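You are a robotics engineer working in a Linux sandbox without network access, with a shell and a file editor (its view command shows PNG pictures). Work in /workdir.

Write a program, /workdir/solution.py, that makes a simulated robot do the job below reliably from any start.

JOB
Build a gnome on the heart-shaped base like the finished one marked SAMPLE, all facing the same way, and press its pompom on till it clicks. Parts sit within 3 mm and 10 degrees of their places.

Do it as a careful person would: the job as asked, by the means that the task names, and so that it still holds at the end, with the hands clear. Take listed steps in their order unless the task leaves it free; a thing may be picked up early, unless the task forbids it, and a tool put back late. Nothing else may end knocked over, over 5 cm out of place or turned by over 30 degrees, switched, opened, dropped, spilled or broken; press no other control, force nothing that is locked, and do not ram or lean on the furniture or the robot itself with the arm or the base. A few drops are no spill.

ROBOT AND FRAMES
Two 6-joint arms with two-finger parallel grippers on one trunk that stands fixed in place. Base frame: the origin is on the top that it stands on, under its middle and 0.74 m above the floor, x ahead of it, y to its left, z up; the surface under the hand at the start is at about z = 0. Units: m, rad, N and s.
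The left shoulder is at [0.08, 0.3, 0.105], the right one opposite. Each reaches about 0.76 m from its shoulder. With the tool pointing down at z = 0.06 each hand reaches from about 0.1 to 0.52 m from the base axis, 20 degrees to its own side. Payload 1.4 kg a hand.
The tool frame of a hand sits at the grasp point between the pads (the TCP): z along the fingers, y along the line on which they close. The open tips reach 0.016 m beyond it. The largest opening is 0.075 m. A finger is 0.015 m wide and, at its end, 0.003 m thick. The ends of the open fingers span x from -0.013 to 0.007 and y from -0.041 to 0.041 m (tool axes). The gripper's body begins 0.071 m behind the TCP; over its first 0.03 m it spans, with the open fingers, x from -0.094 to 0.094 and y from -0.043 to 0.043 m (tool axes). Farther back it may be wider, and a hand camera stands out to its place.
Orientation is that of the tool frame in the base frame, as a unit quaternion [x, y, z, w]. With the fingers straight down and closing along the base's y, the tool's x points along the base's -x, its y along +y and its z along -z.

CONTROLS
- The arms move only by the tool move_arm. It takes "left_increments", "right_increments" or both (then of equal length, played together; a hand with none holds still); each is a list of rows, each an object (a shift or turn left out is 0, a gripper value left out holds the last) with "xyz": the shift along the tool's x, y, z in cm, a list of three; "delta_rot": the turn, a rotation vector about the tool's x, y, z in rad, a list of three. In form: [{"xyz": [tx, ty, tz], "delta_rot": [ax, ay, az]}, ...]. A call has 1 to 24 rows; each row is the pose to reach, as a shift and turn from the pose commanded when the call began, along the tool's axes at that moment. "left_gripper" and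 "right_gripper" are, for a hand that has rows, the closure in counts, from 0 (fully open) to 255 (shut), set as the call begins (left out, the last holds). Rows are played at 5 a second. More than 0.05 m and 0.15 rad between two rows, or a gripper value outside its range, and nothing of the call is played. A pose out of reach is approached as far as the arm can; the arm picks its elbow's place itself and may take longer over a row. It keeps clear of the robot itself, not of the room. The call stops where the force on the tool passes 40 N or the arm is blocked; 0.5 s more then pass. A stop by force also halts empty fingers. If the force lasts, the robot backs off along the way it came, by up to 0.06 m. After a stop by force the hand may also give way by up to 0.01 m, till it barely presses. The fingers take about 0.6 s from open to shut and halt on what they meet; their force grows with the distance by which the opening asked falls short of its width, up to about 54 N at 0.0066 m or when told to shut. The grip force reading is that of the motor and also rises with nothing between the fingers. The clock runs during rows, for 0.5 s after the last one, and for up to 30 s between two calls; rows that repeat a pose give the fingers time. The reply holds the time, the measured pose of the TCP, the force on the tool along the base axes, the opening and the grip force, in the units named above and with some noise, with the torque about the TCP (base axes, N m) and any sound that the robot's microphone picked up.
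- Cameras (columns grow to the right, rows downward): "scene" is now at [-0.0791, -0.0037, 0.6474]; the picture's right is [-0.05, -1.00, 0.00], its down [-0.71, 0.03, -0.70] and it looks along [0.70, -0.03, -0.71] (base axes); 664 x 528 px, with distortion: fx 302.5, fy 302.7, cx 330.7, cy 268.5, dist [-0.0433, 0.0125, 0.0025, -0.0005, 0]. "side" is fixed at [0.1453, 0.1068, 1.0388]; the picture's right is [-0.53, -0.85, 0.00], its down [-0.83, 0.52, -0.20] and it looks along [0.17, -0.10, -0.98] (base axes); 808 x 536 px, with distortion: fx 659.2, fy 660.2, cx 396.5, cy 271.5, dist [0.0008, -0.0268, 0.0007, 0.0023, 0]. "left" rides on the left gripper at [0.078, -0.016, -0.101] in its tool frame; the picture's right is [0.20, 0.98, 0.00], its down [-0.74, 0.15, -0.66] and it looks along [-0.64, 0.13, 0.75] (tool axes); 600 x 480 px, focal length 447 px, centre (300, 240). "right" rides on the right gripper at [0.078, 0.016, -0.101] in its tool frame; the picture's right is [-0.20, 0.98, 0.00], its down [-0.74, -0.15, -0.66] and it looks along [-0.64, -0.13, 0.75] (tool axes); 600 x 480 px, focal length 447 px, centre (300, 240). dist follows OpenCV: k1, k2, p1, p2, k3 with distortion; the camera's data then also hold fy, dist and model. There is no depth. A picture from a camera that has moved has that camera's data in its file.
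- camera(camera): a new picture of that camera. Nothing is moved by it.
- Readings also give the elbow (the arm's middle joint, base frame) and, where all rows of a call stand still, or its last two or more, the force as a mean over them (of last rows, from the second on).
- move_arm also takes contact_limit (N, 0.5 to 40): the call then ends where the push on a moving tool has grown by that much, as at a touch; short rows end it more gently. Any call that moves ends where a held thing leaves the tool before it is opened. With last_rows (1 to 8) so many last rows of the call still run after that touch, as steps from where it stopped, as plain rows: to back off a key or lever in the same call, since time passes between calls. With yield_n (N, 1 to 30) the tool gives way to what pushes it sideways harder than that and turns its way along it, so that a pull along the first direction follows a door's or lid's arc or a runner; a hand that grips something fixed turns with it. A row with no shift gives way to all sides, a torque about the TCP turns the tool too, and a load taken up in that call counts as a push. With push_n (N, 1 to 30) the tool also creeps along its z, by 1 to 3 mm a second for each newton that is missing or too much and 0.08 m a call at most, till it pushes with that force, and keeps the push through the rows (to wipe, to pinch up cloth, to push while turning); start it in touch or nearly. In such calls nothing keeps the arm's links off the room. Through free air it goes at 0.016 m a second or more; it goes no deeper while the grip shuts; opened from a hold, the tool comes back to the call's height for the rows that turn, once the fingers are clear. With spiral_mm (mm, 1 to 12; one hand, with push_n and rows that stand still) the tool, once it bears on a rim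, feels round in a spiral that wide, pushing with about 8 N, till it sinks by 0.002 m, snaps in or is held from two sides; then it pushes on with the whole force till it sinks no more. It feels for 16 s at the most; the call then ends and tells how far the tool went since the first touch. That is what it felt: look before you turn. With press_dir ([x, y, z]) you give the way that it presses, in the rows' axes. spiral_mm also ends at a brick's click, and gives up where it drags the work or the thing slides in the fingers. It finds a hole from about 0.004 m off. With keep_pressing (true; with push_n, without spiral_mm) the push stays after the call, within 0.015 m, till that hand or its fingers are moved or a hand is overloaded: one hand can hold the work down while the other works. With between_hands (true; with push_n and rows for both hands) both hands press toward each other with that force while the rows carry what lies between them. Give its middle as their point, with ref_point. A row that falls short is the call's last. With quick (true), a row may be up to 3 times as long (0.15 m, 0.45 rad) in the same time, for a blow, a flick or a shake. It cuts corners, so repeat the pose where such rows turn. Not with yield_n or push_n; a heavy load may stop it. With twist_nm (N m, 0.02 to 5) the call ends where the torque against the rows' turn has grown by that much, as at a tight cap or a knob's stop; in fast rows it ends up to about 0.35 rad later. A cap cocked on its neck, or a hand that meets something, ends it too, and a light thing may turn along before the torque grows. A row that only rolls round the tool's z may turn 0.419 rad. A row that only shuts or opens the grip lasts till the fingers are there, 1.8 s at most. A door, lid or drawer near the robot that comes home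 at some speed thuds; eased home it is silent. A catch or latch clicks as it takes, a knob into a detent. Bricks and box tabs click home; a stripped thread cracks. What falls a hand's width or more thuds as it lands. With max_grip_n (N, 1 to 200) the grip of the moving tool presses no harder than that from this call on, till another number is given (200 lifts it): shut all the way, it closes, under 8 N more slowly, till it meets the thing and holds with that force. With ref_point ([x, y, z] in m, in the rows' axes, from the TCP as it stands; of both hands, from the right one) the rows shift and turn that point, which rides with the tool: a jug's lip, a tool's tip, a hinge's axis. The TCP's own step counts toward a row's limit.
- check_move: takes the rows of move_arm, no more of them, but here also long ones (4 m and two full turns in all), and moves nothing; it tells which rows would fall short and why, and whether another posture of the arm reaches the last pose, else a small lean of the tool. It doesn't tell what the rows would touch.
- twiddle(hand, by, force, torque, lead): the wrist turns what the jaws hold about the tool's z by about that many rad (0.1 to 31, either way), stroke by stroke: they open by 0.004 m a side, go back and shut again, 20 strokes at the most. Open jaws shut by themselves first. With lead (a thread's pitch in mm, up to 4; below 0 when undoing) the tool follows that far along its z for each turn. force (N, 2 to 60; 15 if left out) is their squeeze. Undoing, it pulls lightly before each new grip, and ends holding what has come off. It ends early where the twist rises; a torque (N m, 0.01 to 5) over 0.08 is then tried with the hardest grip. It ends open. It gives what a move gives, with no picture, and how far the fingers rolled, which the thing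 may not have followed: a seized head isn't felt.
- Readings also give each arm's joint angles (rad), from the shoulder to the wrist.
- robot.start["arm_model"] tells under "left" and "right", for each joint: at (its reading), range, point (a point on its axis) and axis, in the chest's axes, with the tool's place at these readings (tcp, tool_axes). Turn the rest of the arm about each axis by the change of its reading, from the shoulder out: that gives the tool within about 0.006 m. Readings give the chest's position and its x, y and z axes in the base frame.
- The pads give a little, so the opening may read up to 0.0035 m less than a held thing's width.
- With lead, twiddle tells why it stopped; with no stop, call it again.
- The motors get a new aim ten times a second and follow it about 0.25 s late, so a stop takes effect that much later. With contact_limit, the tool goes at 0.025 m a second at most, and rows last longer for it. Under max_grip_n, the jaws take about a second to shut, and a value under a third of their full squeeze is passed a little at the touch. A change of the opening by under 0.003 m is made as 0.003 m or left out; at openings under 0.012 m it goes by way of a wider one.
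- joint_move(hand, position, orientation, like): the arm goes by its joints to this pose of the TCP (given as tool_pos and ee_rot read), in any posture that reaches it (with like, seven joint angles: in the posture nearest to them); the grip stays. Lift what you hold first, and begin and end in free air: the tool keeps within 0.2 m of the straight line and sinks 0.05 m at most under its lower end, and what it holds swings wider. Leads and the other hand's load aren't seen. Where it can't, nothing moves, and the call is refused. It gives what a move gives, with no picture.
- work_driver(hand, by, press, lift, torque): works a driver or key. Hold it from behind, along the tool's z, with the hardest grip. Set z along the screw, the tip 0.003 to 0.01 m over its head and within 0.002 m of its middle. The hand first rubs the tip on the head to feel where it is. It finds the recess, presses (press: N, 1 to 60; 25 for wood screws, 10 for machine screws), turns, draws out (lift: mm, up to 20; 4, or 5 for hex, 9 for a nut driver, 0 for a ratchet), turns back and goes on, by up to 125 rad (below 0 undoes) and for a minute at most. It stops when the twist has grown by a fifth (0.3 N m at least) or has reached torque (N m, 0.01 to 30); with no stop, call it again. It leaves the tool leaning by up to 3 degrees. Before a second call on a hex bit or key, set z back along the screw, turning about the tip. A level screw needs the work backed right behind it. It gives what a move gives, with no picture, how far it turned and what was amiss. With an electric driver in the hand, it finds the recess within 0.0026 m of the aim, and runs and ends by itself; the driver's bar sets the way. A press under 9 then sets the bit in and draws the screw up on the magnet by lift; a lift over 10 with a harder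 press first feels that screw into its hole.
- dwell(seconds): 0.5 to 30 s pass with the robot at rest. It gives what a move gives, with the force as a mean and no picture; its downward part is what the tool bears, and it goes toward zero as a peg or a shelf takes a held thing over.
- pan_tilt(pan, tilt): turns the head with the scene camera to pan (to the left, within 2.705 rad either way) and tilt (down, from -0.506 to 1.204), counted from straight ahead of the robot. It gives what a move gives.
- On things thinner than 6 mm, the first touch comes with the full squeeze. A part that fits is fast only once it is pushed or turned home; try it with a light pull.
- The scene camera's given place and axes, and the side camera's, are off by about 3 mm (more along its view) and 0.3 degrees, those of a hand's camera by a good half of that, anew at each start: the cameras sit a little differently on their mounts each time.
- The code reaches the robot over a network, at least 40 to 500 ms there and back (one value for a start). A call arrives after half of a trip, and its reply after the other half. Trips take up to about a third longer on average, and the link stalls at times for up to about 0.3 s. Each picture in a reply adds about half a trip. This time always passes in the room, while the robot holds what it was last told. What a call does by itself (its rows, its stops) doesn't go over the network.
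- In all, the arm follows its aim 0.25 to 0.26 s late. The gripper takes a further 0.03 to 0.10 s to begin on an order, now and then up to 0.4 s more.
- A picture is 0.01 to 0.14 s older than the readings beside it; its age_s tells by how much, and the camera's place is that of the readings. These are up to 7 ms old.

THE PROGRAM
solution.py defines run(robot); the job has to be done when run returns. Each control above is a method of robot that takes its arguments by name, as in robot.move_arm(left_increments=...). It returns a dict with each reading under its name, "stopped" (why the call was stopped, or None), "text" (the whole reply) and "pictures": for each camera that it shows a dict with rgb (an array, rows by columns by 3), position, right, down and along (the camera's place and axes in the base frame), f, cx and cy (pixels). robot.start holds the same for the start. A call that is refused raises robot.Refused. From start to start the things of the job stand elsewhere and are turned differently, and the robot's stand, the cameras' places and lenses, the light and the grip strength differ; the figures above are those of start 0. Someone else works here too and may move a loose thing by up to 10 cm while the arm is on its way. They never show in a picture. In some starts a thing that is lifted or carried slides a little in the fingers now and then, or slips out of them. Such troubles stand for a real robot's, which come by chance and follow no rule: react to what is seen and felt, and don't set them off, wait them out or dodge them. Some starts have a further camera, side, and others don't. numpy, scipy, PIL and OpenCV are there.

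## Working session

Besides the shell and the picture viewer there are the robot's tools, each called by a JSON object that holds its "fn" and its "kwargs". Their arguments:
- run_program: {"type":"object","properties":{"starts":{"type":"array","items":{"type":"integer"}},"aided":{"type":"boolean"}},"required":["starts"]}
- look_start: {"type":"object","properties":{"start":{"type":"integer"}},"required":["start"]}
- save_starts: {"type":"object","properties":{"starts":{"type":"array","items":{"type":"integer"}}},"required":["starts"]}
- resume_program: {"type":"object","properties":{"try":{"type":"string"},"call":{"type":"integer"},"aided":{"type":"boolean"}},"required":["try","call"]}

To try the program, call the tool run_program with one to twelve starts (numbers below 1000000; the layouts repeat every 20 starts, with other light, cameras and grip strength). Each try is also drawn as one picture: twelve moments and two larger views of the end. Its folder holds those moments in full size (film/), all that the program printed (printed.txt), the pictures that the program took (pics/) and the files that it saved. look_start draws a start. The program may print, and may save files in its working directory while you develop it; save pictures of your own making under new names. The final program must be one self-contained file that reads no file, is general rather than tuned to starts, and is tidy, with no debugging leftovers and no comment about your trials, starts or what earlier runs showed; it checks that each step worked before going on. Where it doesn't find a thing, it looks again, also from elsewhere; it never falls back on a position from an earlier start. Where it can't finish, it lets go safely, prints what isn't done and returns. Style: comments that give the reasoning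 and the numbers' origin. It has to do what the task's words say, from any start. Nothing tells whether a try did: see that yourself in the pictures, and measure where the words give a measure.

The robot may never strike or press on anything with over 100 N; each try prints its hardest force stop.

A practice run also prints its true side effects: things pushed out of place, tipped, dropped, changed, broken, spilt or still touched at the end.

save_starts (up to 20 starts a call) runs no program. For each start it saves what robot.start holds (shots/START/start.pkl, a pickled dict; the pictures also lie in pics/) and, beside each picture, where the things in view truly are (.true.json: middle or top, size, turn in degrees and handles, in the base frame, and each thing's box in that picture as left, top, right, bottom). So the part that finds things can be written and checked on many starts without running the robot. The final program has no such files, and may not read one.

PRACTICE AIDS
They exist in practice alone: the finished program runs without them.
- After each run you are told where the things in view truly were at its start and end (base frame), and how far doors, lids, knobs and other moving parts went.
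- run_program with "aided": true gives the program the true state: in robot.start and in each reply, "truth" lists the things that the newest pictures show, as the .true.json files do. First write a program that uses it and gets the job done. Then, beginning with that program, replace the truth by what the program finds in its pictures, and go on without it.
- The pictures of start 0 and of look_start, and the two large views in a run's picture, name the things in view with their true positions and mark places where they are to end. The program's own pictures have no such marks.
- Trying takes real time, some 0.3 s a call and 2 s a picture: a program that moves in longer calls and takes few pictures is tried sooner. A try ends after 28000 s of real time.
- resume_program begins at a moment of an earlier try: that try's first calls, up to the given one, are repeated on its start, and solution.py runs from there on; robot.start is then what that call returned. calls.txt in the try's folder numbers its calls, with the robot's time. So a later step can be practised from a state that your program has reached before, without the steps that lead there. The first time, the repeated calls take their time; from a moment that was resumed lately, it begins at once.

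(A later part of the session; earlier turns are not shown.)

```bash
cd /workdir && cat src/10_geometry.py src/20_kinematics.py src/30_solids.py src/40_models.py
```

```text
from collections import namedtuple
from copy import copy, deepcopy
from functools import cached_property, lru_cache
from itertools import product

import cv2
import numpy as np
from scipy.sparse.csgraph import dijkstra
from scipy.spatial import ConvexHull
from scipy.spatial.distance import cdist
from scipy.spatial.transform import Rotation

MM = 0.001
DEG = np.pi / 180
UP = np.array([0.0, 0.0, 1.0])


# ---------------------------------------------------------------- poses
# A pose is a 4 x 4 matrix. A twist is a shift of its origin and a turn about
# that origin, six numbers along the axes of the frame that the pose is given in.

def rot(v):
    return cv2.Rodrigues(np.array(v, float))[0]


def turn_of(R):
    return Rotation.from_matrix(R).as_rotvec()


def rot_x(a):
    c, s = np.cos(a), np.sin(a)
    return np.array([[1, 0, 0], [0, c, -s], [0, s, c]])


def rot_y(a):
    c, s = np.cos(a), np.sin(a)
    return np.array([[c, 0, s], [0, 1, 0], [-s, 0, c]])


def rot_z(a):
    c, s = np.cos(a), np.sin(a)
    return np.array([[c, -s, 0], [s, c, 0], [0, 0, 1]])


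def pose(R=np.eye(3), p=(0, 0, 0)):
    T = np.eye(4)
    T[:3, :3], T[:3, 3] = R, p
    return T


def standing(x, y, z, yaw=0.0):
    return pose(rot_z(yaw), (x, y, z))


def inv(T):
    return pose(T[:3, :3].T, -T[:3, :3].T @ T[:3, 3])


def put(T, points):
    return np.asarray(points) @ T[:3, :3].T + T[:3, 3]


def shifted(T, shift):
    return pose(T[:3, :3], T[:3, 3] + shift)


def nudged(T, twist):
    return pose(rot(twist[3:]) @ T[:3, :3], T[:3, 3] + twist[:3])


def twist_to(T, start):
    return np.r_[T[:3, 3] - start[:3, 3], turn_of(T[:3, :3] @ start[:3, :3].T)]


def carry(arm):
    """Matrix that takes a twist to a point lying `arm` from its origin."""
    M = np.eye(6)
    M[:3, 3:] = np.cross(np.eye(3), arm).T
    return M


def both(R):
    return np.kron(np.eye(2), R)


def yaw_of(T):
    return np.arctan2(T[1, 0] - T[0, 1], T[0, 0] + T[1, 1])


def tilt_of(T):
    return np.arccos(np.clip(T[2, 2], -1, 1))


def wrap(a, period=2 * np.pi):
    return (a + period / 2) % period - period / 2


def norm(v, axis=None):
    return np.linalg.norm(v, axis=axis)


def unit(v):
    return v / (norm(v) + 1e-12)


def directions(count):
    """Unit vectors spread evenly over the sphere, along a spiral that turns by the golden angle."""
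    z, a = np.linspace(1, -1, 2 * count + 1)[1::2], np.arange(count) * np.pi * (3 - np.sqrt(5))
    return np.c_[np.sqrt(1 - z * z) * np.cos(a), np.sqrt(1 - z * z) * np.sin(a), z]


def pointing(z, roll=0.0):
    """Axes whose z has a given direction."""
    return rot_z(np.arctan2(z[1], z[0])) @ rot_y(np.arccos(np.clip(z[2] / norm(z), -1, 1))) @ rot_z(roll)


def shortest_path(lengths, true_length):
    """(length, nodes) from a graph's first node to its last, or None.

    `lengths` are lower bounds. True lengths take long to find, so only those along the best path are.
    """
    known = set()
    while True:
        total, before = dijkstra(lengths, indices=0, return_predecessors=True)
        if np.isinf(total[-1]):
            return None
        path = [len(lengths) - 1]
        while path[0]:
            path.insert(0, before[path[0]])
        edge = next((edge for edge in zip(path, path[1:]) if edge not in known), None)
        if edge is None:
            return total[-1], path
        known.add(edge)
        lengths[edge] = true_length(*edge)


# ---------------------------------------------------------------- arm kinematics
# Lengths and ranges are those of the robot's arm_model, read with the upper
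# arm upright and the tool pointing down. Its third joint is a dummy and left out.

SIDE = {"left": 1, "right": -1}
OTHER = {"left": "right", "right": "left"}
JOINT_MIN = np.array([-2.583, -1.535, 0.035, -1.535, 0.035, -2.059])
JOINT_MAX = np.array([3.019, 2.059, 3.054, 1.535, 3.106, 2.059])
SHOULDER = np.array([0.02, 0, 0.105])
UPPER_ARM = 0.264
FOREARM = np.array([0.245, 0, 0.06])
WRIST_DROP = 0.074
WRIST_TO_TCP = np.array([0.044, 0, 0.1663])
TOOL_DOWN = np.diag([-1.0, 1, -1])


def arm_foot(hand):
    return np.array([0.06, 0.3 * SIDE[hand], 0])


def attitude(azimuth, pitch):
    """Tool axes with the jaws closing level, the fingers leaning out of the vertical by `pitch`."""
    return rot_z(azimuth) @ rot_y(-pitch) @ TOOL_DOWN


def linkage(hand, q):
    """Tool pose, and a point on and the direction of each joint's axis."""
    s = SIDE[hand]
    plane = rot_z(-s * q[0])
    fore = q[1] + q[2] - np.pi / 2
    link = plane @ rot_y(fore + q[3] - np.pi / 2)
    shoulder = arm_foot(hand) + plane @ SHOULDER
    elbow = shoulder + plane @ rot_y(q[1])[:, 2] * UPPER_ARM
    wrist = elbow + plane @ rot_y(fore) @ FOREARM
    centre = wrist - link[:, 2] * WRIST_DROP
    flange = link @ rot_x(s * (q[4] - np.pi / 2))
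    R = flange @ rot_z(s * q[5]) @ TOOL_DOWN
    points = np.array([arm_foot(hand), shoulder, elbow, wrist, centre, centre])
    axes = np.array([-s * UP, plane[:, 1], plane[:, 1], plane[:, 1], s * link[:, 0], s * flange[:, 2]])
    return pose(R, centre + R @ WRIST_TO_TCP), points, axes


def forward(hand, q):
    return linkage(hand, q)[0]


def jacobian(hand, q):
    T, points, axes = linkage(hand, q)
    return np.vstack([np.cross(axes, T[:3, 3] - points).T, axes.T])


def inverse(hand, T, margin=None):
    """Elbow-up joint angles; with a margin, None unless all of them keep it to their limits."""
    s = SIDE[hand]
    centre = T[:3, 3] - T[:3, :3] @ WRIST_TO_TCP - arm_foot(hand)
    azimuth = np.arctan2(centre[1], centre[0])
    M = rot_z(-azimuth) @ T[:3, :3] @ TOOL_DOWN
    pitch = np.arctan2(M[0, 2], M[2, 2])
    side, roll = -np.arcsin(np.clip(M[1, 2], -1, 1)), np.arctan2(M[1, 0], M[1, 1])
    x = np.hypot(centre[0], centre[1]) - SHOULDER[0] + WRIST_DROP * np.sin(pitch)
    z = centre[2] - SHOULDER[2] + WRIST_DROP * np.cos(pitch)
    reach, length = np.hypot(x, z), norm(FOREARM)
    # A nearly stretched elbow turns much for a small step of the tool.
    if margin is not None and not 0.12 < reach < UPPER_ARM + length - 0.003 - 0.1 * margin:
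        return None
    cosine = (UPPER_ARM ** 2 + reach ** 2 - length ** 2) / (2 * UPPER_ARM * reach)
    upper = np.arctan2(x, z) - np.arccos(np.clip(cosine, -1, 1))
    fore = (np.arctan2(x - UPPER_ARM * np.sin(upper), z - UPPER_ARM * np.cos(upper))
            - np.arctan2(FOREARM[0], FOREARM[2]))
    q = np.array([-s * azimuth, upper, fore - upper + np.pi / 2, pitch - fore + np.pi / 2,
                  s * side + np.pi / 2, s * roll])
    if margin is not None and (np.any(q < JOINT_MIN + margin) or np.any(q > JOINT_MAX - margin)):
        return None
    return q


def weight_levers(hand, q):
    """Lever of the weight that hangs beyond each joint; the links bend in proportion to it."""
    T, points, axes = linkage(hand, q)
    masses = np.array([points[2], points[3], points[4] + 0.06 * T[:3, 2]])
    levers = np.zeros(6)
    for joint, first in ((1, 0), (2, 1), (3, 2), (4, 2)):
        levers[joint] = -axes[joint] @ np.cross(masses[first:].mean(0) - points[joint], UP)
    return levers


# ---------------------------------------------------------------- shapes
# A model is a list of convex solids and flat marks. Both can tell which of
# their edges an eye sees, and a solid also which points it hides from that eye.

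class Piece:
    def moved(self, T):
        other = copy(self)
        other.a, other.b, other.points, other.middle = (put(T, p) for p in (self.a, self.b, self.points, self.middle))
        other.normals, other.planes = [n @ T[:3, :3].T for n in self.normals], self.planes @ inv(T)
        return other


class Solid(Piece):
    def __init__(self, points, drawn=True, crease=25 * DEG):
        points = np.asarray(points, float) * MM
        hull = ConvexHull(points)
        faces = hull.equations
        self.drawn = drawn
        self.planes = faces[np.unique(faces.round(5), axis=0, return_index=True)[1]]
        i, k = np.nonzero(hull.neighbors > np.arange(len(faces))[:, None])
        j = hull.neighbors[i, k]
        cosine = (faces[i, :3] * faces[j, :3]).sum(1)
        bent = cosine < 1 - 1e-7
        i, j, k = i[bent], j[bent], k[bent]
        self.a, self.b = points[hull.simplices[i, (k + 1) % 3]], points[hull.simplices[i, (k + 2) % 3]]
        self.normals = faces[i, :3], faces[j, :3]
        self.sharp = cosine[bent] < np.cos(crease)
        self.points = points[hull.vertices]
        self.middle = (points.min(0) + points.max(0)) / 2
        self.radius = norm(points - self.middle, 1).max()

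    def edges(self, eye):
        one, two = (((eye - self.a) * n).sum(1) > 0 for n in self.normals)
        seen = (one ^ two) | (one & two & self.sharp)
        return self.a[seen], self.b[seen]

    def hides(self, points, eye, grow):
        way = eye - points
        t = np.clip(((self.middle - points) * way).sum(1) / (way * way).sum(1), 0, 1)
        hidden = norm(points + t[:, None] * way - self.middle, 1) < self.radius + grow
        if hidden.any():
            height = points[hidden] @ self.planes[:, :3].T + self.planes[:, 3] - grow
            rate = way[hidden] @ self.planes[:, :3].T
            rate[abs(rate) < 1e-12] = 1e-12
            t = -height / rate
            hidden[hidden] = np.where(rate < 0, t, 0).max(1).clip(0) < np.where(rate > 0, t, 1).min(1)
        return hidden

    def distance(self, points):
        """A lower bound of each point's distance; it is exact opposite a face."""
        far = norm(points - self.middle, 1) - self.radius
        near = far < 0.08
        far[near] = np.maximum(far[near], (points[near] @ self.planes[:, :3].T + self.planes[:, 3]).max(1))
        return far


class Mark(Piece):
    """A closed line on a face: the rim of a hole or of a plate. It shows up to a least cosine of the slant."""
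    drawn, planes = True, np.zeros((0, 4))

    def __init__(self, points, facing=UP, least=0.1):
        self.points = self.a = np.asarray(points, float) * MM
        self.b, self.normals, self.least = np.roll(self.a, 1, 0), [np.array(facing, float)], least
        self.middle = (self.a.min(0) + self.a.max(0)) / 2

    def edges(self, eye):
        count = len(self.a) if unit(eye - self.middle) @ self.normals[0] > self.least else 0
        return self.a[:count], self.b[:count]

    def hides(self, points, eye, grow):
        return np.zeros(len(points), bool)


def level(outline, z):
    return np.c_[outline, np.full(len(outline), z)]


def circle(radius, middle=(0, 0), corners=36):
    a = np.arange(corners) * 2 * np.pi / corners
    return np.c_[np.cos(a), np.sin(a)] * radius + middle


def rectangle(width, depth, middle=(0, 0)):
    return np.array([[1, 1], [-1, 1], [-1, -1], [1, -1]]) * [width / 2, depth / 2] + middle


def mirrored(half):
    half = np.asarray(half, float)
    return np.vstack([half, half[half[:, 0] > 0][::-1] * [-1, 1]])


def loft(sections, **options):
    return Solid(np.vstack([level(outline, z) for outline, z in sections]), **options)


def prism(outline, bottom, top, **options):
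    return loft([(outline, bottom), (outline, top)], **options)


def lathe(profile, middle=(0, 0), **options):
    return loft([(circle(radius, middle), z) for radius, z in profile], **options)


def ball(radius, height, lowest=-88 * DEG):
    return lathe([(radius * np.cos(a), height + radius * np.sin(a))
                  for a in np.linspace(lowest, 88 * DEG, 17)], crease=90 * DEG)


# ---------------------------------------------------------------- the kit
# Millimetres, measured on close-ups of the parts. A model stands on its origin
# and faces its -y. Solids that are not drawn only hide and obstruct.

HEART = np.array([[0, 40.3], [0.5, 42.1], [4.9, 49.4], [12.3, 59.7], [22.9, 69.9], [36.2, 76.8], [50.5, 78.4],
                  [63.9, 74.0], [75.0, 64.7], [82.5, 51.6], [85.0, 36.2], [82.3, 20.4], [75.0, 5.3], [63.9, -9.1],
                  [50.4, -22.7], [36.2, -36.0], [22.9, -48.7], [12.2, -60.3], [4.6, -69.8], [0, -75.7]])
POST, POST_TOP = (-14, 20), 128.3
SLOT = (52, 32)
NOSE_HOLE = (0, -33.5)
BALL_HEIGHT = {"nose": 16.0, "pompom": 11.5}


def plate(bottom):
    return [Mark(level(mirrored(HEART), bottom + 20))] + [
        prism(HEART * [side, 1], bottom, bottom + 20, drawn=False) for side in (1, -1)]


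def slab(width, depth, height):
    return [Mark(level(rectangle(width, depth), height)), prism(rectangle(width, depth), 0, height, drawn=False)]


def square_hole(height):
    """The mouths of a part's hole for the post, underneath and on top."""
    return [Mark(level(rectangle(9.65, 9.65), 0), -UP, 0.3), Mark(level(rectangle(9.65, 9.65), height))]


def toe(side):
    sole = circle(1, corners=24) * [12.5, 19.45] @ rot_z(side * 10 * DEG)[:2, :2].T
    return loft([(sole * size + [side * 15.5, -27], z) for size, z in
                 [(0.8, 0), (1, 3), (0.965, 9), (0.555, 14.1), (0.05, 15.9)]], crease=90 * DEG)


def stake_half(side):
    return Solid([[side * x * 0.32, y, 77.3 + z * 0.315] for x, z in HEART for y in (-2.1, 2.1)], crease=50 * DEG)


MODELS = {
    "base": plate(0) + [Mark(level(rectangle(12.6, 4.85, SLOT), 20)),
                        loft([(rectangle(side, side, POST), z) for side, z in
                              [(8.95, 20), (8.95, POST_TOP - 1.9), (6.95, POST_TOP)]], crease=40 * DEG)],
    "sample": slab(190, 170, 30) + plate(30) + [
        lathe([(30, 50), (30, 140), (13, 242)], POST, drawn=False),
        prism(rectangle(56, 40, (-14, -10)), 50, 148, drawn=False),
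        prism(rectangle(55, 6, SLOT), 50, 137, drawn=False)],
    "beard board": slab(190, 200, 15) + [lathe([(21.9, 15), (21.9, 68.8)], (-45, 60)),
                                         prism(rectangle(9, 9, (-45, 60)), 69, 80, drawn=False)],
    "hat board": slab(190, 200, 28),
    "shoes": [lathe([(20, 0), (21, 2.5), (21, 13), (20.1, 16)], crease=50 * DEG), *square_hole(16), toe(1), toe(-1)],
    "body": [lathe([(25.3, 0), (27.5, 5), (27.9, 11), (27.4, 20), (25.7, 32), (22.2, 55)], crease=50 * DEG),
             *square_hole(55)],
    "beard": [lathe([(22.55, 0), (22.55, 12)]), *square_hole(12),
              prism(mirrored([[20.1, -5], [19.1, -29.6], [8, -42.1]]), 0.5, 8.35),
              Mark(level(circle(3.0, NOSE_HOLE, 16), 8.35)),
              Solid([[side * x, y, z] for side in (1, -1) for x, y, z in
                     [(22, -22, 0), (22, -22, -12), (18, -34, 0), (16, -34, -14), (6, -42, 0), (5, -42, -20),
                      (1, -36, -47), (8, -28, -25)]], drawn=False)],
    "nose": [ball(9.5, BALL_HEIGHT["nose"]), lathe([(2, 0), (2.45, 0.8), (2.45, 8)], crease=50 * DEG)],
    "stake": [stake_half(1), stake_half(-1), prism(rectangle(12.1, 4), 0, 66)],
    "hat": [lathe([(22.8, 0), (23.5, 3), (23.2, 7), (22.2, 13), (6.15, 84.1)], crease=40 * DEG),
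            lathe([(2.8, 84.1), (2.8, 92.9), (1.8, 93.9)], crease=90 * DEG), square_hole(0)[0]],
    "pompom": [ball(12.46, BALL_HEIGHT["pompom"], -67 * DEG), Mark(level(circle(3.0, corners=16), 0), -UP, 0.4)],
    # Stands in for a fallen part until it is known how that lies.
    "stray": [lathe([(45, 0), (45, 95)], drawn=False)],
}

# Some parts have the same outline after a spin. Only a hole, a peg or the O's of the stake's lettering tell.
PLAIN = {name: MODELS[name][:count] for name, count in dict(body=1, nose=1, stake=3, hat=2, pompom=1).items()}
TELLS = {name: MODELS[name][len(plain):] for name, plain in PLAIN.items()}
TELLS["stake"] = [Mark([(x, -2.1, z) for x, z in circle(4.4, (4.25, height), 16)], (0, -1, 0), 0.3)
                  for height in (73.6, 87.3)]
SPINS = {"stake": [pose(), standing(0, 0, 0, np.pi)],
         **dict.fromkeys(("body", "hat"), [standing(0, 0, 0, a * DEG) for a in range(-42, 46, 3)]),
         **{name: [pose(pointing(z), height * MM * (UP - z)) for z in directions(900)]
            for name, height in BALL_HEIGHT.items()}}

# Where the kit keeps each part. This is only where to look first.
STOCK = {"shoes": ("beard board", (-45, -35, 15)), "body": ("beard board", (45, 50, 15)),
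         "beard": ("beard board", (-45, 60, 69)), "nose": ("beard board", (45, -55, 7.2)),
         "stake": ("hat board", (-45, 75, 3)), "hat": ("hat board", (55, 55, 28)),
         "pompom": ("hat board", (-20, -42, 28))}
BOARDS = ("beard board", "hat board")

# Where each part ends, as on the sample.
SEAT = {"shoes": ("base", (*POST, 20)), "body": ("base", (*POST, 36)), "beard": ("base", (*POST, 91)),
        "nose": ("beard", (*NOSE_HOLE, 1.3)), "stake": ("base", (*SLOT, 7)), "hat": ("base", (*POST, 103)),
        "pompom": ("hat", (0, 0, 85))}


def offset(millimetres):
    return pose(p=np.array(millimetres) * MM)


# ---------------------------------------------------------------- the hands
# Millimetres in the tool frame, measured with one hand's camera on the other hand.

# Sections of a finger: z, least and greatest x, and its inner and outer face beyond half the opening.
FINGER = np.array([[15, -5.06, 5.71, 0, 2.7], [2.4, -16.66, 5.93, 0, 4.84], [-11.66, -29.16, 5.77, 0.73, 7.44],
                   [-36, -52.2, 5.83, 2.5, 17.5], [-60, -90, 7, 2.5, 28]])
FULL_OPENING = 0.0751
HAND_BODY = [prism(rectangle(115, 130, (-37, 0)), -90, -58, drawn=False),
             lathe([(32, -200), (32, -90)], (-44, 0), drawn=False)]


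@lru_cache(64)
def hand_model(opening):
    def section(side, z, low, high, inner, outer):
        return [[x, side * (opening / MM / 2 + y), z] for x in (low, high) for y in (inner, outer)]

    return HAND_BODY + [Solid(section(side, *FINGER[k]) + section(side, *FINGER[k + 1]), k < 2, 100 * DEG)
                        for k in range(4) for side in (1, -1)]
```

```bash
cd /workdir && cat src/50_edges.py src/55_belief.py
```

```text
# ---------------------------------------------------------------- edges in pictures

class Picture:
    """A camera's picture without distortion, with its colour gradients."""

    def __init__(self, data):
        self.f = data["f"]
        self.centre = np.array([data["cx"], data["cy"]]) - 0.5
        self.rgb = np.ascontiguousarray(data["rgb"])
        if data.get("dist") is not None:
            lens, square = (np.array([[self.f, 0, self.centre[0]], [0, fy, self.centre[1]], [0, 0, 1]])
                            for fy in (data["fy"], self.f))
            self.rgb = cv2.undistort(self.rgb, lens, np.array(data["dist"]), None, square)
        self.size = np.array(self.rgb.shape[1::-1])
        u, _, v = np.linalg.svd(np.c_[data["right"], data["down"], data["along"]])
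        self.told = pose(u @ v, data["position"])
        self.tied = set()

    @cached_property
    def gradients(self):
        # The root brings out edges between dark things, such as shoes and fingers.
        smooth = cv2.GaussianBlur(np.sqrt(self.rgb.astype(np.float32) / 255 + 0.01), (0, 0), 0.7)
        return cv2.Sobel(smooth, -1, 1, 0, scale=1 / 8), cv2.Sobel(smooth, -1, 0, 1, scale=1 / 8)

    @cached_property
    def halved(self):
        (cx, cy), axes = (self.centre + 0.5) / 2, dict(zip(("right", "down", "along", "position"), self.told[:3].T))
        rgb = cv2.resize(self.rgb, None, fx=0.5, fy=0.5, interpolation=cv2.INTER_AREA)
        return Picture(dict(axes, rgb=rgb, f=self.f / 2, cx=cx, cy=cy))

    def project(self, eye, points):
        local = (points - eye[:3, 3]) @ eye[:3, :3]
        return local[..., :2] / np.maximum(local[..., 2:], MM) * self.f + self.centre

    def inside(self, pixels, border=4):
        return np.all((pixels > border) & (pixels < self.size - 1 - border), -1)

    def slope(self, eye, points, normals):
        """Pixels that each point's image moves along its normal, per metre of each axis."""
        local = (points - eye[:3, 3]) @ eye[:3, :3]
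        along = -(normals * local[:, :2]).sum(1) / local[:, 2]
        return np.c_[normals, along] * (self.f / local[:, 2:]) @ eye[:3, :3].T

    @cached_property
    def nearness(self):
        """For 12 directions, a map that falls from 1 with the distance to an edge facing that way."""
        gx, gy = self.gradients
        xx, yy, xy = (gx * gx).sum(2), (gy * gy).sum(2), (gx * gy).sum(2)
        angle, strength = 0.5 * np.arctan2(2 * xy, xx - yy), np.sqrt(np.hypot(xx - yy, 2 * xy))
        y, x = np.indices(angle.shape, np.float32)
        ridge = strength > 0.012
        for sign in (1, -1):
            ridge &= strength >= cv2.remap(strength, x + sign * np.cos(angle), y + sign * np.sin(angle), cv2.INTER_LINEAR)
        others = [np.uint8(~ridge | (abs(np.cos(angle - k * np.pi / 12)) < 0.955)) for k in range(12)]
        return [np.exp(-cv2.distanceTransform(other, cv2.DIST_L2, 3).clip(0, 60) / 2.5) for other in others]

    def slide(self, pixels, normals, reach):
        """Mean nearness of an outline to edges, for every shift up to `reach` pixels."""
        facing = np.round(np.arctan2(normals[:, 1], normals[:, 0]) * 12 / np.pi).astype(int) % 12
        # Beyond the border the outline gets what it would get by chance.
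        padded = {k: np.pad(self.nearness[k], reach, constant_values=0.2) for k in set(facing)}
        width = 2 * reach + 1
        total = np.zeros((width, width), np.float32)
        for (u, v), k in zip(np.round(pixels).astype(int), facing):
            total += padded[k][v:v + width, u:u + width]
        return total / len(pixels)

    def probe(self, pixels, normals, spread):
        """Offset along each normal to the likeliest edge within `spread` pixels, and trust in it (0 to 1)."""
        reach = np.ceil(2.5 * spread + 1)
        steps = np.arange(-reach, reach + 0.1, 0.5)
        tangents = normals @ [[0, -1], [1, 0]]
        gx = gy = 0
        for aside in (-1.5, 0, 1.5):
            grid = np.float32((pixels + aside * tangents)[:, None] + steps[:, None] * normals[:, None])
            gx = gx + cv2.remap(self.gradients[0], grid, None, cv2.INTER_LINEAR) / 3
            gy = gy + cv2.remap(self.gradients[1], grid, None, cv2.INTER_LINEAR) / 3
        across, along = (norm(gx * d[:, 0, None, None] + gy * d[:, 1, None, None], 2) for d in (normals, tangents))
        before, peak, after = across[:, :-2], across[:, 1:-1], across[:, 2:]
        is_edge = (peak > before) & (peak >= after) & (along[:, 1:-1] < 0.5 * peak)
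        offset = is_edge * (steps[1:-1] + 0.25 * (after - before) / np.maximum(2 * peak - before - after, 1e-9))
        # 0.015 a pixel is some three times the gradient of the cameras' grain.
        trust = (is_edge * peak ** 2 / (peak ** 2 + 0.015 ** 2) * np.sqrt(peak / (across.max(1)[:, None] + 1e-9))
                 * np.exp(-0.5 * (offset / spread) ** 2))
        best = np.arange(len(pixels)), trust.argmax(1)
        return offset[best], trust[best]


def hidden(points, eye, screens):
    """Which points the screens, each (model, pose, margin), hide from the eye."""
    covered = np.zeros(len(points), bool)
    for model, T, margin in screens:
        back = inv(T)
        local, local_eye = put(back, points), put(back, eye[:3, 3])
        for piece in model:
            covered |= piece.hides(local, local_eye, margin)
    return covered


def outline(picture, eye, model, T, screens=(), spacing=3.0):
    """Points on the visible edges of a model: in the room, in the picture, and their outward normals there."""
    local_eye = put(inv(T), eye[:3, 3])
    found = [np.zeros((0, 10))]
    for index, piece in enumerate(model):
        a, b = piece.edges(local_eye) if piece.drawn else ((), ())
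        if len(a):
            lengths = norm(picture.project(eye, put(T, a)) - picture.project(eye, put(T, b)), 1).clip(0, 1500)
            ends = np.cumsum(lengths)
            marks = np.arange(spacing / 2, ends[-1], spacing)
            k = np.searchsorted(ends, marks)
            way = (b - a)[k]
            found.append(np.c_[a[k] + way * ((ends[k] - marks) / lengths[k])[:, None], way / norm(way, 1)[:, None],
                               np.tile(piece.middle, (len(k), 1)), np.full(len(k), index)])
    found = np.vstack(found)
    points = put(T, found[:, :3])
    found = found[picture.inside(picture.project(eye, points)) & ((points - eye[:3, 3]) @ eye[:3, 2] > 0.02)]
    covered = hidden(put(T, found[:, :3]), eye, screens)
    # Seams between solids are no edges; marks lie on a solid and are lifted clear of it for this test.
    lifts = np.array([piece.normals[0] if isinstance(piece, Mark) else np.zeros(3) for piece in model])
    lifted = found[:, :3] + 0.3 * MM * lifts[found[:, 9].astype(int)]
    for index, piece in enumerate(model):
        covered |= piece.hides(lifted, local_eye, 0.1 * MM) & (found[:, 9] != index)
    found = found[~covered]
    pixels, ahead, middles = (picture.project(eye, put(T, p))
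                              for p in (found[:, :3], found[:, :3] + 0.1 * MM * found[:, 3:6], found[:, 6:9]))
    normals = (ahead - pixels) @ [[0, 1], [-1, 0]]
    normals /= norm(normals, 1)[:, None] + 1e-12
    normals[(normals * (pixels - middles)).sum(1) < 0] *= -1
    return put(T, found[:, :3]), pixels, normals, found[:, 9].astype(int)


class Match:
    """Fit of a model's outline to a picture, given the covariance `doubt` of its twist from T.

    It yields the twist, its quality (mean trust in the outline's points: about 0.8 where
    the thing is, 0.3 anywhere else) and what the picture alone tells, as normal equations.
    """

    def __init__(self, picture, eye, model, T, doubt, screens=(), guide=None):
        """Where the doubt is wide, `guide(doubt)` may give a first twist in place of the coarse search."""
        self.picture, self.eye, self.model, self.T, self.doubt, self.screens = picture, eye, model, T, doubt, screens
        self.twist, self.quality, self.count, self.surprise = np.zeros(6), 0.0, 0, 0.0
        points, pixels, normals, rates = self.trace(self.twist)
        self.in_view = len(points) >= 12
        if self.in_view:
            guesses, spread = [np.zeros(6)], np.sqrt((rates @ doubt * rates).sum(1).max())
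            if guide and spread > 1.5:
                guesses = [guide(doubt)]
            elif spread > 1.5:
                # A picture of half the size halves the spread, and blurs the patterns on the parts.
                halve = spread > 9 and pixels.std(0).max() > 20 and picture.size[0] > 100
                if halve:
                    guesses.append(Match(picture.halved, eye, model, T, doubt, screens).twist)
                if not halve or spread < 30:
                    guesses += self.guesses(points, normals, rates)
            self.twist = max((self.refine(guess, (3.5, 2.5, 1.7)) for guess in guesses), key=lambda fit: fit[0])[1]
            self.twist = self.refine(self.twist, (1.4, 1.1, 1.0))[1]

    def trace(self, twist):
        T = nudged(self.T, twist)
        size = max(norm(piece.points - piece.middle, 1).max() for piece in self.model)
        spacing = np.clip(size * self.picture.f / norm(T[:3, 3] - self.eye[:3, 3]) / 20, 1.5, 5)
        points, pixels, normals, _ = outline(self.picture, self.eye, self.model, T, self.screens, spacing)
        slope = self.picture.slope(self.eye, points, normals)
        return points, pixels, normals, np.c_[slope, np.cross(points - T[:3, 3], slope)]

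    def guesses(self, points, normals, rates):
        """The few best twists of a coarse search: slides across the picture, at several turns and distances."""
        picture, eye, middle = self.picture, self.eye, points.mean(0)
        slope = picture.slope(eye, np.array([middle, middle]), np.eye(2))
        drift = np.c_[slope, np.cross(middle - self.T[:3, 3], slope)]
        scatter = drift @ self.doubt @ drift.T + 0.5 * np.eye(2)
        weight = np.linalg.inv(scatter)
        follow = self.doubt @ drift.T @ weight
        variances, ways = np.linalg.eigh(self.doubt - follow @ drift @ self.doubt)
        root = ways * np.sqrt(variances.clip(0))
        _, sizes, modes = np.linalg.svd(rates @ root / np.sqrt(len(rates)), full_matrices=False)
        # Steps of 2.5 pixels along the two modes that deform the outline most, out to 2.5 sigma.
        steps = [np.arange(-n, n + 1) * 2.5 / max(n, 1) for n in np.minimum(sizes[:2], (7, 2)).astype(int)]
        reach = int(min(3 * np.sqrt(scatter.diagonal().max()) + 2, 110))
        shifts = np.indices((2 * reach + 1,) * 2)[::-1].reshape(2, -1).T - reach
        penalty = (shifts @ weight * shifts).sum(1)
        found = []
        for amounts in product(*steps):
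            twist = root @ modes[:2].T @ amounts
            pixels = picture.project(eye, put(nudged(self.T, twist) @ inv(self.T), points))
            inside = picture.inside(pixels)
            if inside.sum() >= 8:
                score = picture.slide(pixels[inside], normals[inside], reach).ravel()
                score = score - 0.008 * (penalty + np.dot(amounts, amounts))
                found.append((score.max(), twist + follow @ shifts[score.argmax()]))
        return [twist for _, twist in sorted(found, key=lambda guess: -guess[0])[:3]]

    def solve(self, doubt):
        """The likeliest twist under a given doubt, and its squared size in sigmas."""
        pull = np.linalg.solve(np.eye(6) + self.information @ doubt, self.evidence)
        return doubt @ pull, pull @ doubt @ pull

    def refine(self, twist, spreads):
        for spread in spreads:
            points, pixels, normals, rates = self.trace(twist)
            self.count = len(points)
            if self.count < 12:
                self.quality = 0.0
                return -np.inf, twist
            offsets, trust = self.picture.probe(pixels, normals, spread)
            self.quality = trust.mean()
            weights = trust / max(1, 0.7 * spread) ** 2
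            offsets = offsets + rates @ twist
            # Blur and shading move all edges outward or inward alike, by some 0.3 pixels: that is left free.
            common, total = weights @ rates, weights.sum() + 1 / 0.3 ** 2
            self.information = rates.T @ (rates * weights[:, None]) - np.outer(common, common) / total
            self.evidence = rates.T @ (weights * offsets) - common * (weights @ offsets) / total
            twist, self.surprise = self.solve(self.doubt)
        return self.quality - 0.004 * self.surprise, twist


# ---------------------------------------------------------------- belief

def sigmas(shift, turn):
    """Six standard deviations of a twist from millimetres and degrees, one or three of each."""
    return np.r_[np.broadcast_to(shift, 3) * MM, np.broadcast_to(turn, 3) * DEG]


def read_joints(reply, hand):
    """The joints read in steps of 1.5 mrad. The tool's pose, told to 0.1 mm and 2 mrad, refines them."""
    q = np.delete(reply[hand + "_joint angles"], 2)
    told = pose(Rotation.from_quat(reply[hand + "_ee_rot"]).as_matrix(), reply[hand + "_tool_pos"])
    scale = 0.0005 / sigmas(0.07, 0.035)
    J = scale[:, None] * jacobian(hand, q)
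    return q + np.linalg.solve(J.T @ J + np.eye(6), J.T @ (scale * twist_to(told, forward(hand, q))))


class Belief:
    """One Kalman filter over the errors of both arms, the cameras' mounts and the poses of all things.

    The readings are millimetres and degrees off, while the fits have play of under a millimetre.
    Every picture ties its camera to what it shows, so that the filter learns the arms as they work.
    Cameras and things are frames that hang on a parent: the room (None), a hand or another thing.
    """

    # What the model of an arm leaves unexplained; it changes gradually with the posture.
    WOBBLE = sigmas((0.35, 0.35, 0.5), 0.09)
    JOLT = sigmas(2, 0.5)

    def __init__(self, start):
        self.P, self.slot, self.terms, self.parent, self.local = np.zeros((0, 0)), {}, {}, {}, {}
        self.q, self.opening, self.slack, self.views = {}, {}, {}, {}
        # The left wall, and postures that an arm has failed to reach.
        self.wall, self.barred = NEAREST_WALL, []
        # Parts that have been out of their upright stand, and the evidence on each spin of those in doubt.
        self.fallen, self.spins = set(), {}
        for hand in SIDE:
            # Six offsets of the joints, the sag of the four loaded ones, and the backlash of the first.
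            self.add_terms(hand, np.r_[np.array([1.5, 1.5, 1.5, 2, 2, 4]) * DEG, [0.07] * 4, 0.07 * DEG])
            self.terms[hand][10] = 0.14 * DEG
            self.add_terms(hand + " foot", sigmas((4, 4, 1.5), (0.6, 0.7, 0.01)))
            self.add_terms(hand + " wobble", self.WOBBLE)
            self.q[hand], self.slack[hand] = read_joints(start, hand), 0.0
            self.opening[hand] = start[hand + "_gripper_width"]
            mount = inv(forward(hand, self.q[hand])) @ Picture(start["pictures"][hand]).told
            self.place(hand + " camera", hand, mount, sigmas(2, 0.2))
            self.place(hand + " fingers", hand, pose(), sigmas(0.05, 0.02))

    def reserve(self, name, sigma):
        if name not in self.slot:
            self.slot[name] = slice(len(self.P), len(self.P) + len(sigma))
            self.P = np.pad(self.P, (0, len(sigma)))
        own = self.slot[name]
        self.P[own, :] = self.P[:, own] = 0
        self.P[own, own] = np.diag(sigma ** 2)

    def add_terms(self, name, sigma):
        self.reserve(name, sigma)
        self.terms[name] = np.zeros(len(sigma))

    def place(self, name, parent, local, sigma):
        self.reserve(name, sigma)
        self.parent[name], self.local[name] = parent, local

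    def loosen(self, name, sigma):
        """Allow that a frame has moved by this much, along its parent's axes."""
        self.P[self.slot[name], self.slot[name]] += np.diag(sigma ** 2)

    def fade(self, name, kept, sigma):
        """Keep a share of what is known about errors that change by chance."""
        self.P[self.slot[name], :] *= kept
        self.P[:, self.slot[name]] *= kept
        self.terms[name] *= kept
        self.loosen(name, sigma * np.sqrt(1 - kept ** 2))

    def family(self, name):
        """A frame and all things that hang on it."""
        return [name] + [kin for child in self.things() if self.parent[child] == name for kin in self.family(child)]

    def supposing(self, poses={}, postures={}, parent=None):
        """A belief for planning, with things put elsewhere, in the room or in a hand, or arms in other postures."""
        other = copy(self)
        other.local, other.q = {**self.local, **poses}, {**self.q, **postures}
        other.parent = {**self.parent, **dict.fromkeys(poses, parent)}
        return other

    def things(self):
        return [name for name in MODELS if name in self.local]

    def held(self, hand):
        return next((name for name in self.things() if self.parent[name] == hand), None)

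    def root(self, name):
        """The hand that carries a frame, or None."""
        return name if name is None or name in SIDE else self.root(self.parent[name])

    def moved(self, hand, postures):
        """Take an arm's way to a new reading."""
        way = np.diff(np.vstack([self.q[hand], postures]), axis=0)
        # The first link trails its motor by the gear's backlash, which some 4 mrad take up.
        for step in way[:, 0]:
            self.slack[hand] = np.clip(self.slack[hand] - step / 0.002, -1, 1)
        length = norm(way, 1).sum()
        self.fade(hand + " wobble", np.exp(-length / 0.8) * (1 - min(0.15, length / 0.04)), self.WOBBLE)
        self.q[hand] = postures[-1]

    def joint_rates(self, hand, q):
        return np.c_[np.eye(6), np.diag(weight_levers(hand, q))[:, 1:5], self.slack[hand] * np.eye(6)[0]]

    def foot_rates(self, hand, q):
        return carry(forward(hand, q)[:3, 3] - arm_foot(hand))

    def stray(self, hand, q):
        return self.foot_rates(hand, q) @ self.terms[hand + " foot"] + self.terms[hand + " wobble"]

    def tool_at(self, hand, q):
        """Where the tool truly is when the joints read q."""
        return nudged(forward(hand, q + self.joint_rates(hand, q) @ self.terms[hand]), self.stray(hand, q))

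    def joints_for(self, hand, T, margin=None):
        """What the joints read when the tool truly is at T."""
        q = inverse(hand, T)
        for _ in range(2):
            true = inverse(hand, nudged(T, -self.stray(hand, q)), margin)
            if true is None:
                return None
            q = true - self.joint_rates(hand, q) @ self.terms[hand]
        within = margin is None or (np.all(q > JOINT_MIN + margin) and np.all(q < JOINT_MAX - margin))
        return q if within else None

    def pose(self, name):
        if name is None:
            return pose()
        if name in SIDE:
            return self.tool_at(name, self.q[name])
        return self.pose(self.parent[name]) @ self.local[name]

    def joint_effects(self, hand, name):
        """The twist of a hand, or of what it holds, for a turn of each joint."""
        true = self.q[hand] + self.joint_rates(hand, self.q[hand]) @ self.terms[hand]
        return carry(self.pose(name)[:3, 3] - self.pose(hand)[:3, 3]) @ jacobian(hand, true)

    def rates(self, name):
        """How a frame's twist in the room depends on the errors."""
        J = np.zeros((6, len(self.P)))
        if name in SIDE:
            J[:, self.slot[name]] = jacobian(name, self.q[name]) @ self.joint_rates(name, self.q[name])
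            J[:, self.slot[name + " foot"]] = self.foot_rates(name, self.q[name])
            J[:, self.slot[name + " wobble"]] = np.eye(6)
        elif name is not None:
            R = self.pose(self.parent[name])[:3, :3]
            J = carry(R @ self.local[name][:3, 3]) @ self.rates(self.parent[name])
            J[:, self.slot[name]] += both(R)
        return J

    def rates_from(self, name, other):
        """The same for a frame's twist as another frame sees it, still along the room's axes."""
        return self.rates(name) - carry(self.pose(name)[:3, 3] - self.pose(other)[:3, 3]) @ self.rates(other)

    def doubt(self, name, other):
        H = self.rates_from(name, other)
        return H @ self.P @ H.T

    def sight(self, name, camera, T, sigma):
        """Put a thing where a camera shows it: it shares that camera's errors, besides its own `sigma`."""
        self.place(name, camera, inv(self.pose(camera)) @ T, np.zeros(6))
        self.hang(name, None)
        # It stands on something level, so an error of the camera moves it along the line of sight instead.
        ray = T[:3, 3] - self.pose(camera)[:3, 3]
        change = np.eye(len(self.P))
        change[self.slot[name], self.slot[name]] = np.diag([1, 1, 1, 0, 0, 1.0])
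        change[self.slot[name], self.slot[name].start + 2] -= np.r_[ray / ray[2], 0, 0, 0]
        self.P = change @ self.P @ change.T
        self.loosen(name, sigma)

    def stand(self, name, height, sigma):
        """Let a thing in the room come to stand upright on something level, give or take `sigma`."""
        T, own = self.pose(name), self.slot[name]
        self.local[name] = standing(T[0, 3], T[1, 3], height, yaw_of(T))
        known = slice(own.start + 2, own.start + 5)
        self.P[known, :] = self.P[:, known] = 0
        self.loosen(name, sigma)

    def hang(self, name, parent):
        """Give a frame another parent without moving it."""
        change = np.eye(len(self.P))
        change[self.slot[name]] = both(self.pose(parent)[:3, :3].T) @ self.rates_from(name, parent)
        self.P = change @ self.P @ change.T
        self.parent[name], self.local[name] = parent, inv(self.pose(parent)) @ self.pose(name)

    def view_bias(self, name, camera, points, f):
        """Name and rates of the error that a thing's fit has in one view, from flaws of its model and the light.

        It stays while the view does, so that looking twice tells what has changed but makes nothing surer.
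        """
        key, T, eye = f"{name} from {camera}", self.pose(name), self.pose(camera)
        middle, view = points.mean(0), put(inv(T), eye[:3, 3])
        ray = middle - eye[:3, 3]
        if key not in self.terms:
            self.add_terms(key, np.ones(6))
        self.fade(key, np.exp(-norm(view - self.views.get(key, view)) / (0.3 * norm(ray))), np.ones(6))
        self.views[key] = view
        # Edges are some 0.3 pixels off. That tells little on place and roll, more on distance and lean.
        error = np.hypot(0.3 * norm(ray) / f, 0.08 * MM)
        angle = error / np.sqrt(points.var(0).sum())
        right = unit(np.cross(eye[:3, 1], ray))
        axes = np.c_[right, np.cross(unit(ray), right), unit(ray)]
        sizes = np.diag([error, error, 1.3 * angle * norm(ray), 2.5 * angle, 2.5 * angle, angle])
        return key, carry(T[:3, 3] - middle) @ both(axes) @ sizes

    def absorb(self, H, match, noise):
        PH = self.P @ H.T
        gain = PH @ np.linalg.inv(np.eye(6) + match.information @ (H @ PH + noise))
        step = gain @ match.evidence
        self.P -= gain @ match.information @ PH.T
        self.P = (self.P + self.P.T) / 2
        for key in self.terms:
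            self.terms[key] += step[self.slot[key]]
        for key in self.local:
            self.local[key] = nudged(self.local[key], step[self.slot[key]])

    def model(self, name):
        if name in MODELS:
            return (PLAIN if name in self.spins else MODELS)[name]
        return hand_model(round(self.opening[name.split()[0]], 4))

    def screens(self, *but):
        """All that may hide something. An edge close beside a finger is left out too, lest it be mistaken."""
        return ([(self.model(name), self.pose(name), 0.2 * MM) for name in self.things() if name not in but]
                + [(self.model(name), self.pose(name), 1.2 * MM)
                   for name in ("left fingers", "right fingers") if name not in but])

    def see(self, picture, camera, name, moved_by=None):
        """Fit a frame's model to a picture and learn from it. Gives the merit of the fit: 0 if there is none.

        If it does not fit where it should be, it may have moved by the standard deviations `moved_by`.
        """
        eye, model, screens, family = self.pose(camera), self.model(name), self.screens(name), self.family(name)
        points = outline(picture, eye, model, self.pose(name), screens)[0]
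        if len(points) < 8:
            return 0
        key, bias = self.view_bias(name, camera, points, picture.f)
        H = self.rates_from(name, camera)
        H[:, self.slot[key]] = bias
        noise = 0.4 ** 2 * bias @ bias.T
        T, doubt, share = nudged(self.pose(name), bias @ self.terms[key]), H @ self.P @ H.T + noise, 0

        def guide(doubt):
            # A bare outline is easily mistaken; together with all that stands on the thing it is not.
            whole = [piece.moved(inv(self.pose(name)) @ self.pose(kin)) for kin in family for piece in MODELS[kin]]
            return Match(picture, eye, whole, T, doubt, self.screens(*family)).twist

        def fit(doubt):
            return Match(picture, eye, model, T, doubt, screens, guide if family[1:] else None)

        match = fit(doubt)
        if match.in_view and moved_by is not None and (match.quality < 0.62 or match.surprise > 14):
            # The thing may have moved, or an arm between it and the camera, unless this picture has just placed that.
            arms = ({self.root(name)} ^ {self.root(camera)}) - picture.tied - {None}
            loose = {name: moved_by, **{hand + " wobble": self.JOLT for hand in arms}}
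            extra = sum(H[:, self.slot[key]] * sigma ** 2 @ H[:, self.slot[key]].T for key, sigma in loose.items())
            wider = fit(doubt + extra)
            if wider.quality > max(0.5, match.quality + (0.1 if match.surprise < 14 else -0.02)) and wider.surprise < 20:
                # No more is given up of what is known than the picture calls for.
                share = next((s for s in (0, 0.04, 0.08, 0.16, 0.3, 0.6) if wider.solve(doubt + s ** 2 * extra)[1] < 8), 1)
                for key, sigma in loose.items():
                    self.loosen(key, share * sigma)
                match = wider
        if match.quality < 0.45 or match.surprise > 30:
            return 0
        self.absorb(H, match, noise)
        picture.tied |= {self.root(name)} ^ {self.root(camera)}
        return (match.quality - 0.3) * (1 - 0.3 * share) / 0.5

    def see_all(self, picture, camera, leeways, wanted):
        """Learn from all things near a camera, and give those that fit.

        What is fitted first corrects the camera, and so narrows the search for the rest.
        If they then fit badly, the first may have been mistaken, and another is tried as the first.
        """
        eye, trials = self.pose(camera), []
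        shown = {name: len(outline(picture, eye, self.model(name), self.pose(name), self.screens(name), 6)[0])
                 for name in self.things() if norm(self.pose(name)[:3, 3] - eye[:3, 3]) < 0.45}
        weights = {name: np.sqrt(count) * (2 if name in wanted else 1)
                   for name, count in shown.items() if count > (3 if name in wanted else 15)}
        order = sorted(weights, key=lambda name: -weights[name])
        for first in order[:3]:
            trial, picture.tied = deepcopy(self), set()
            merits = {name: trial.see(picture, camera, name, leeways[name]) for name in sorted(order, key=first.__ne__)}
            score = sum(weights[name] * merits[name] for name in order) / sum(weights.values())
            trials.append((score - 0.03 * len(trials), trial, {name for name in order if merits[name]}))
            if score > 0.75:
                break
        _, trial, seen = max(trials, key=lambda trial: trial[0], default=(0, self, set()))
        self.__dict__ = trial.__dict__
        return seen
```

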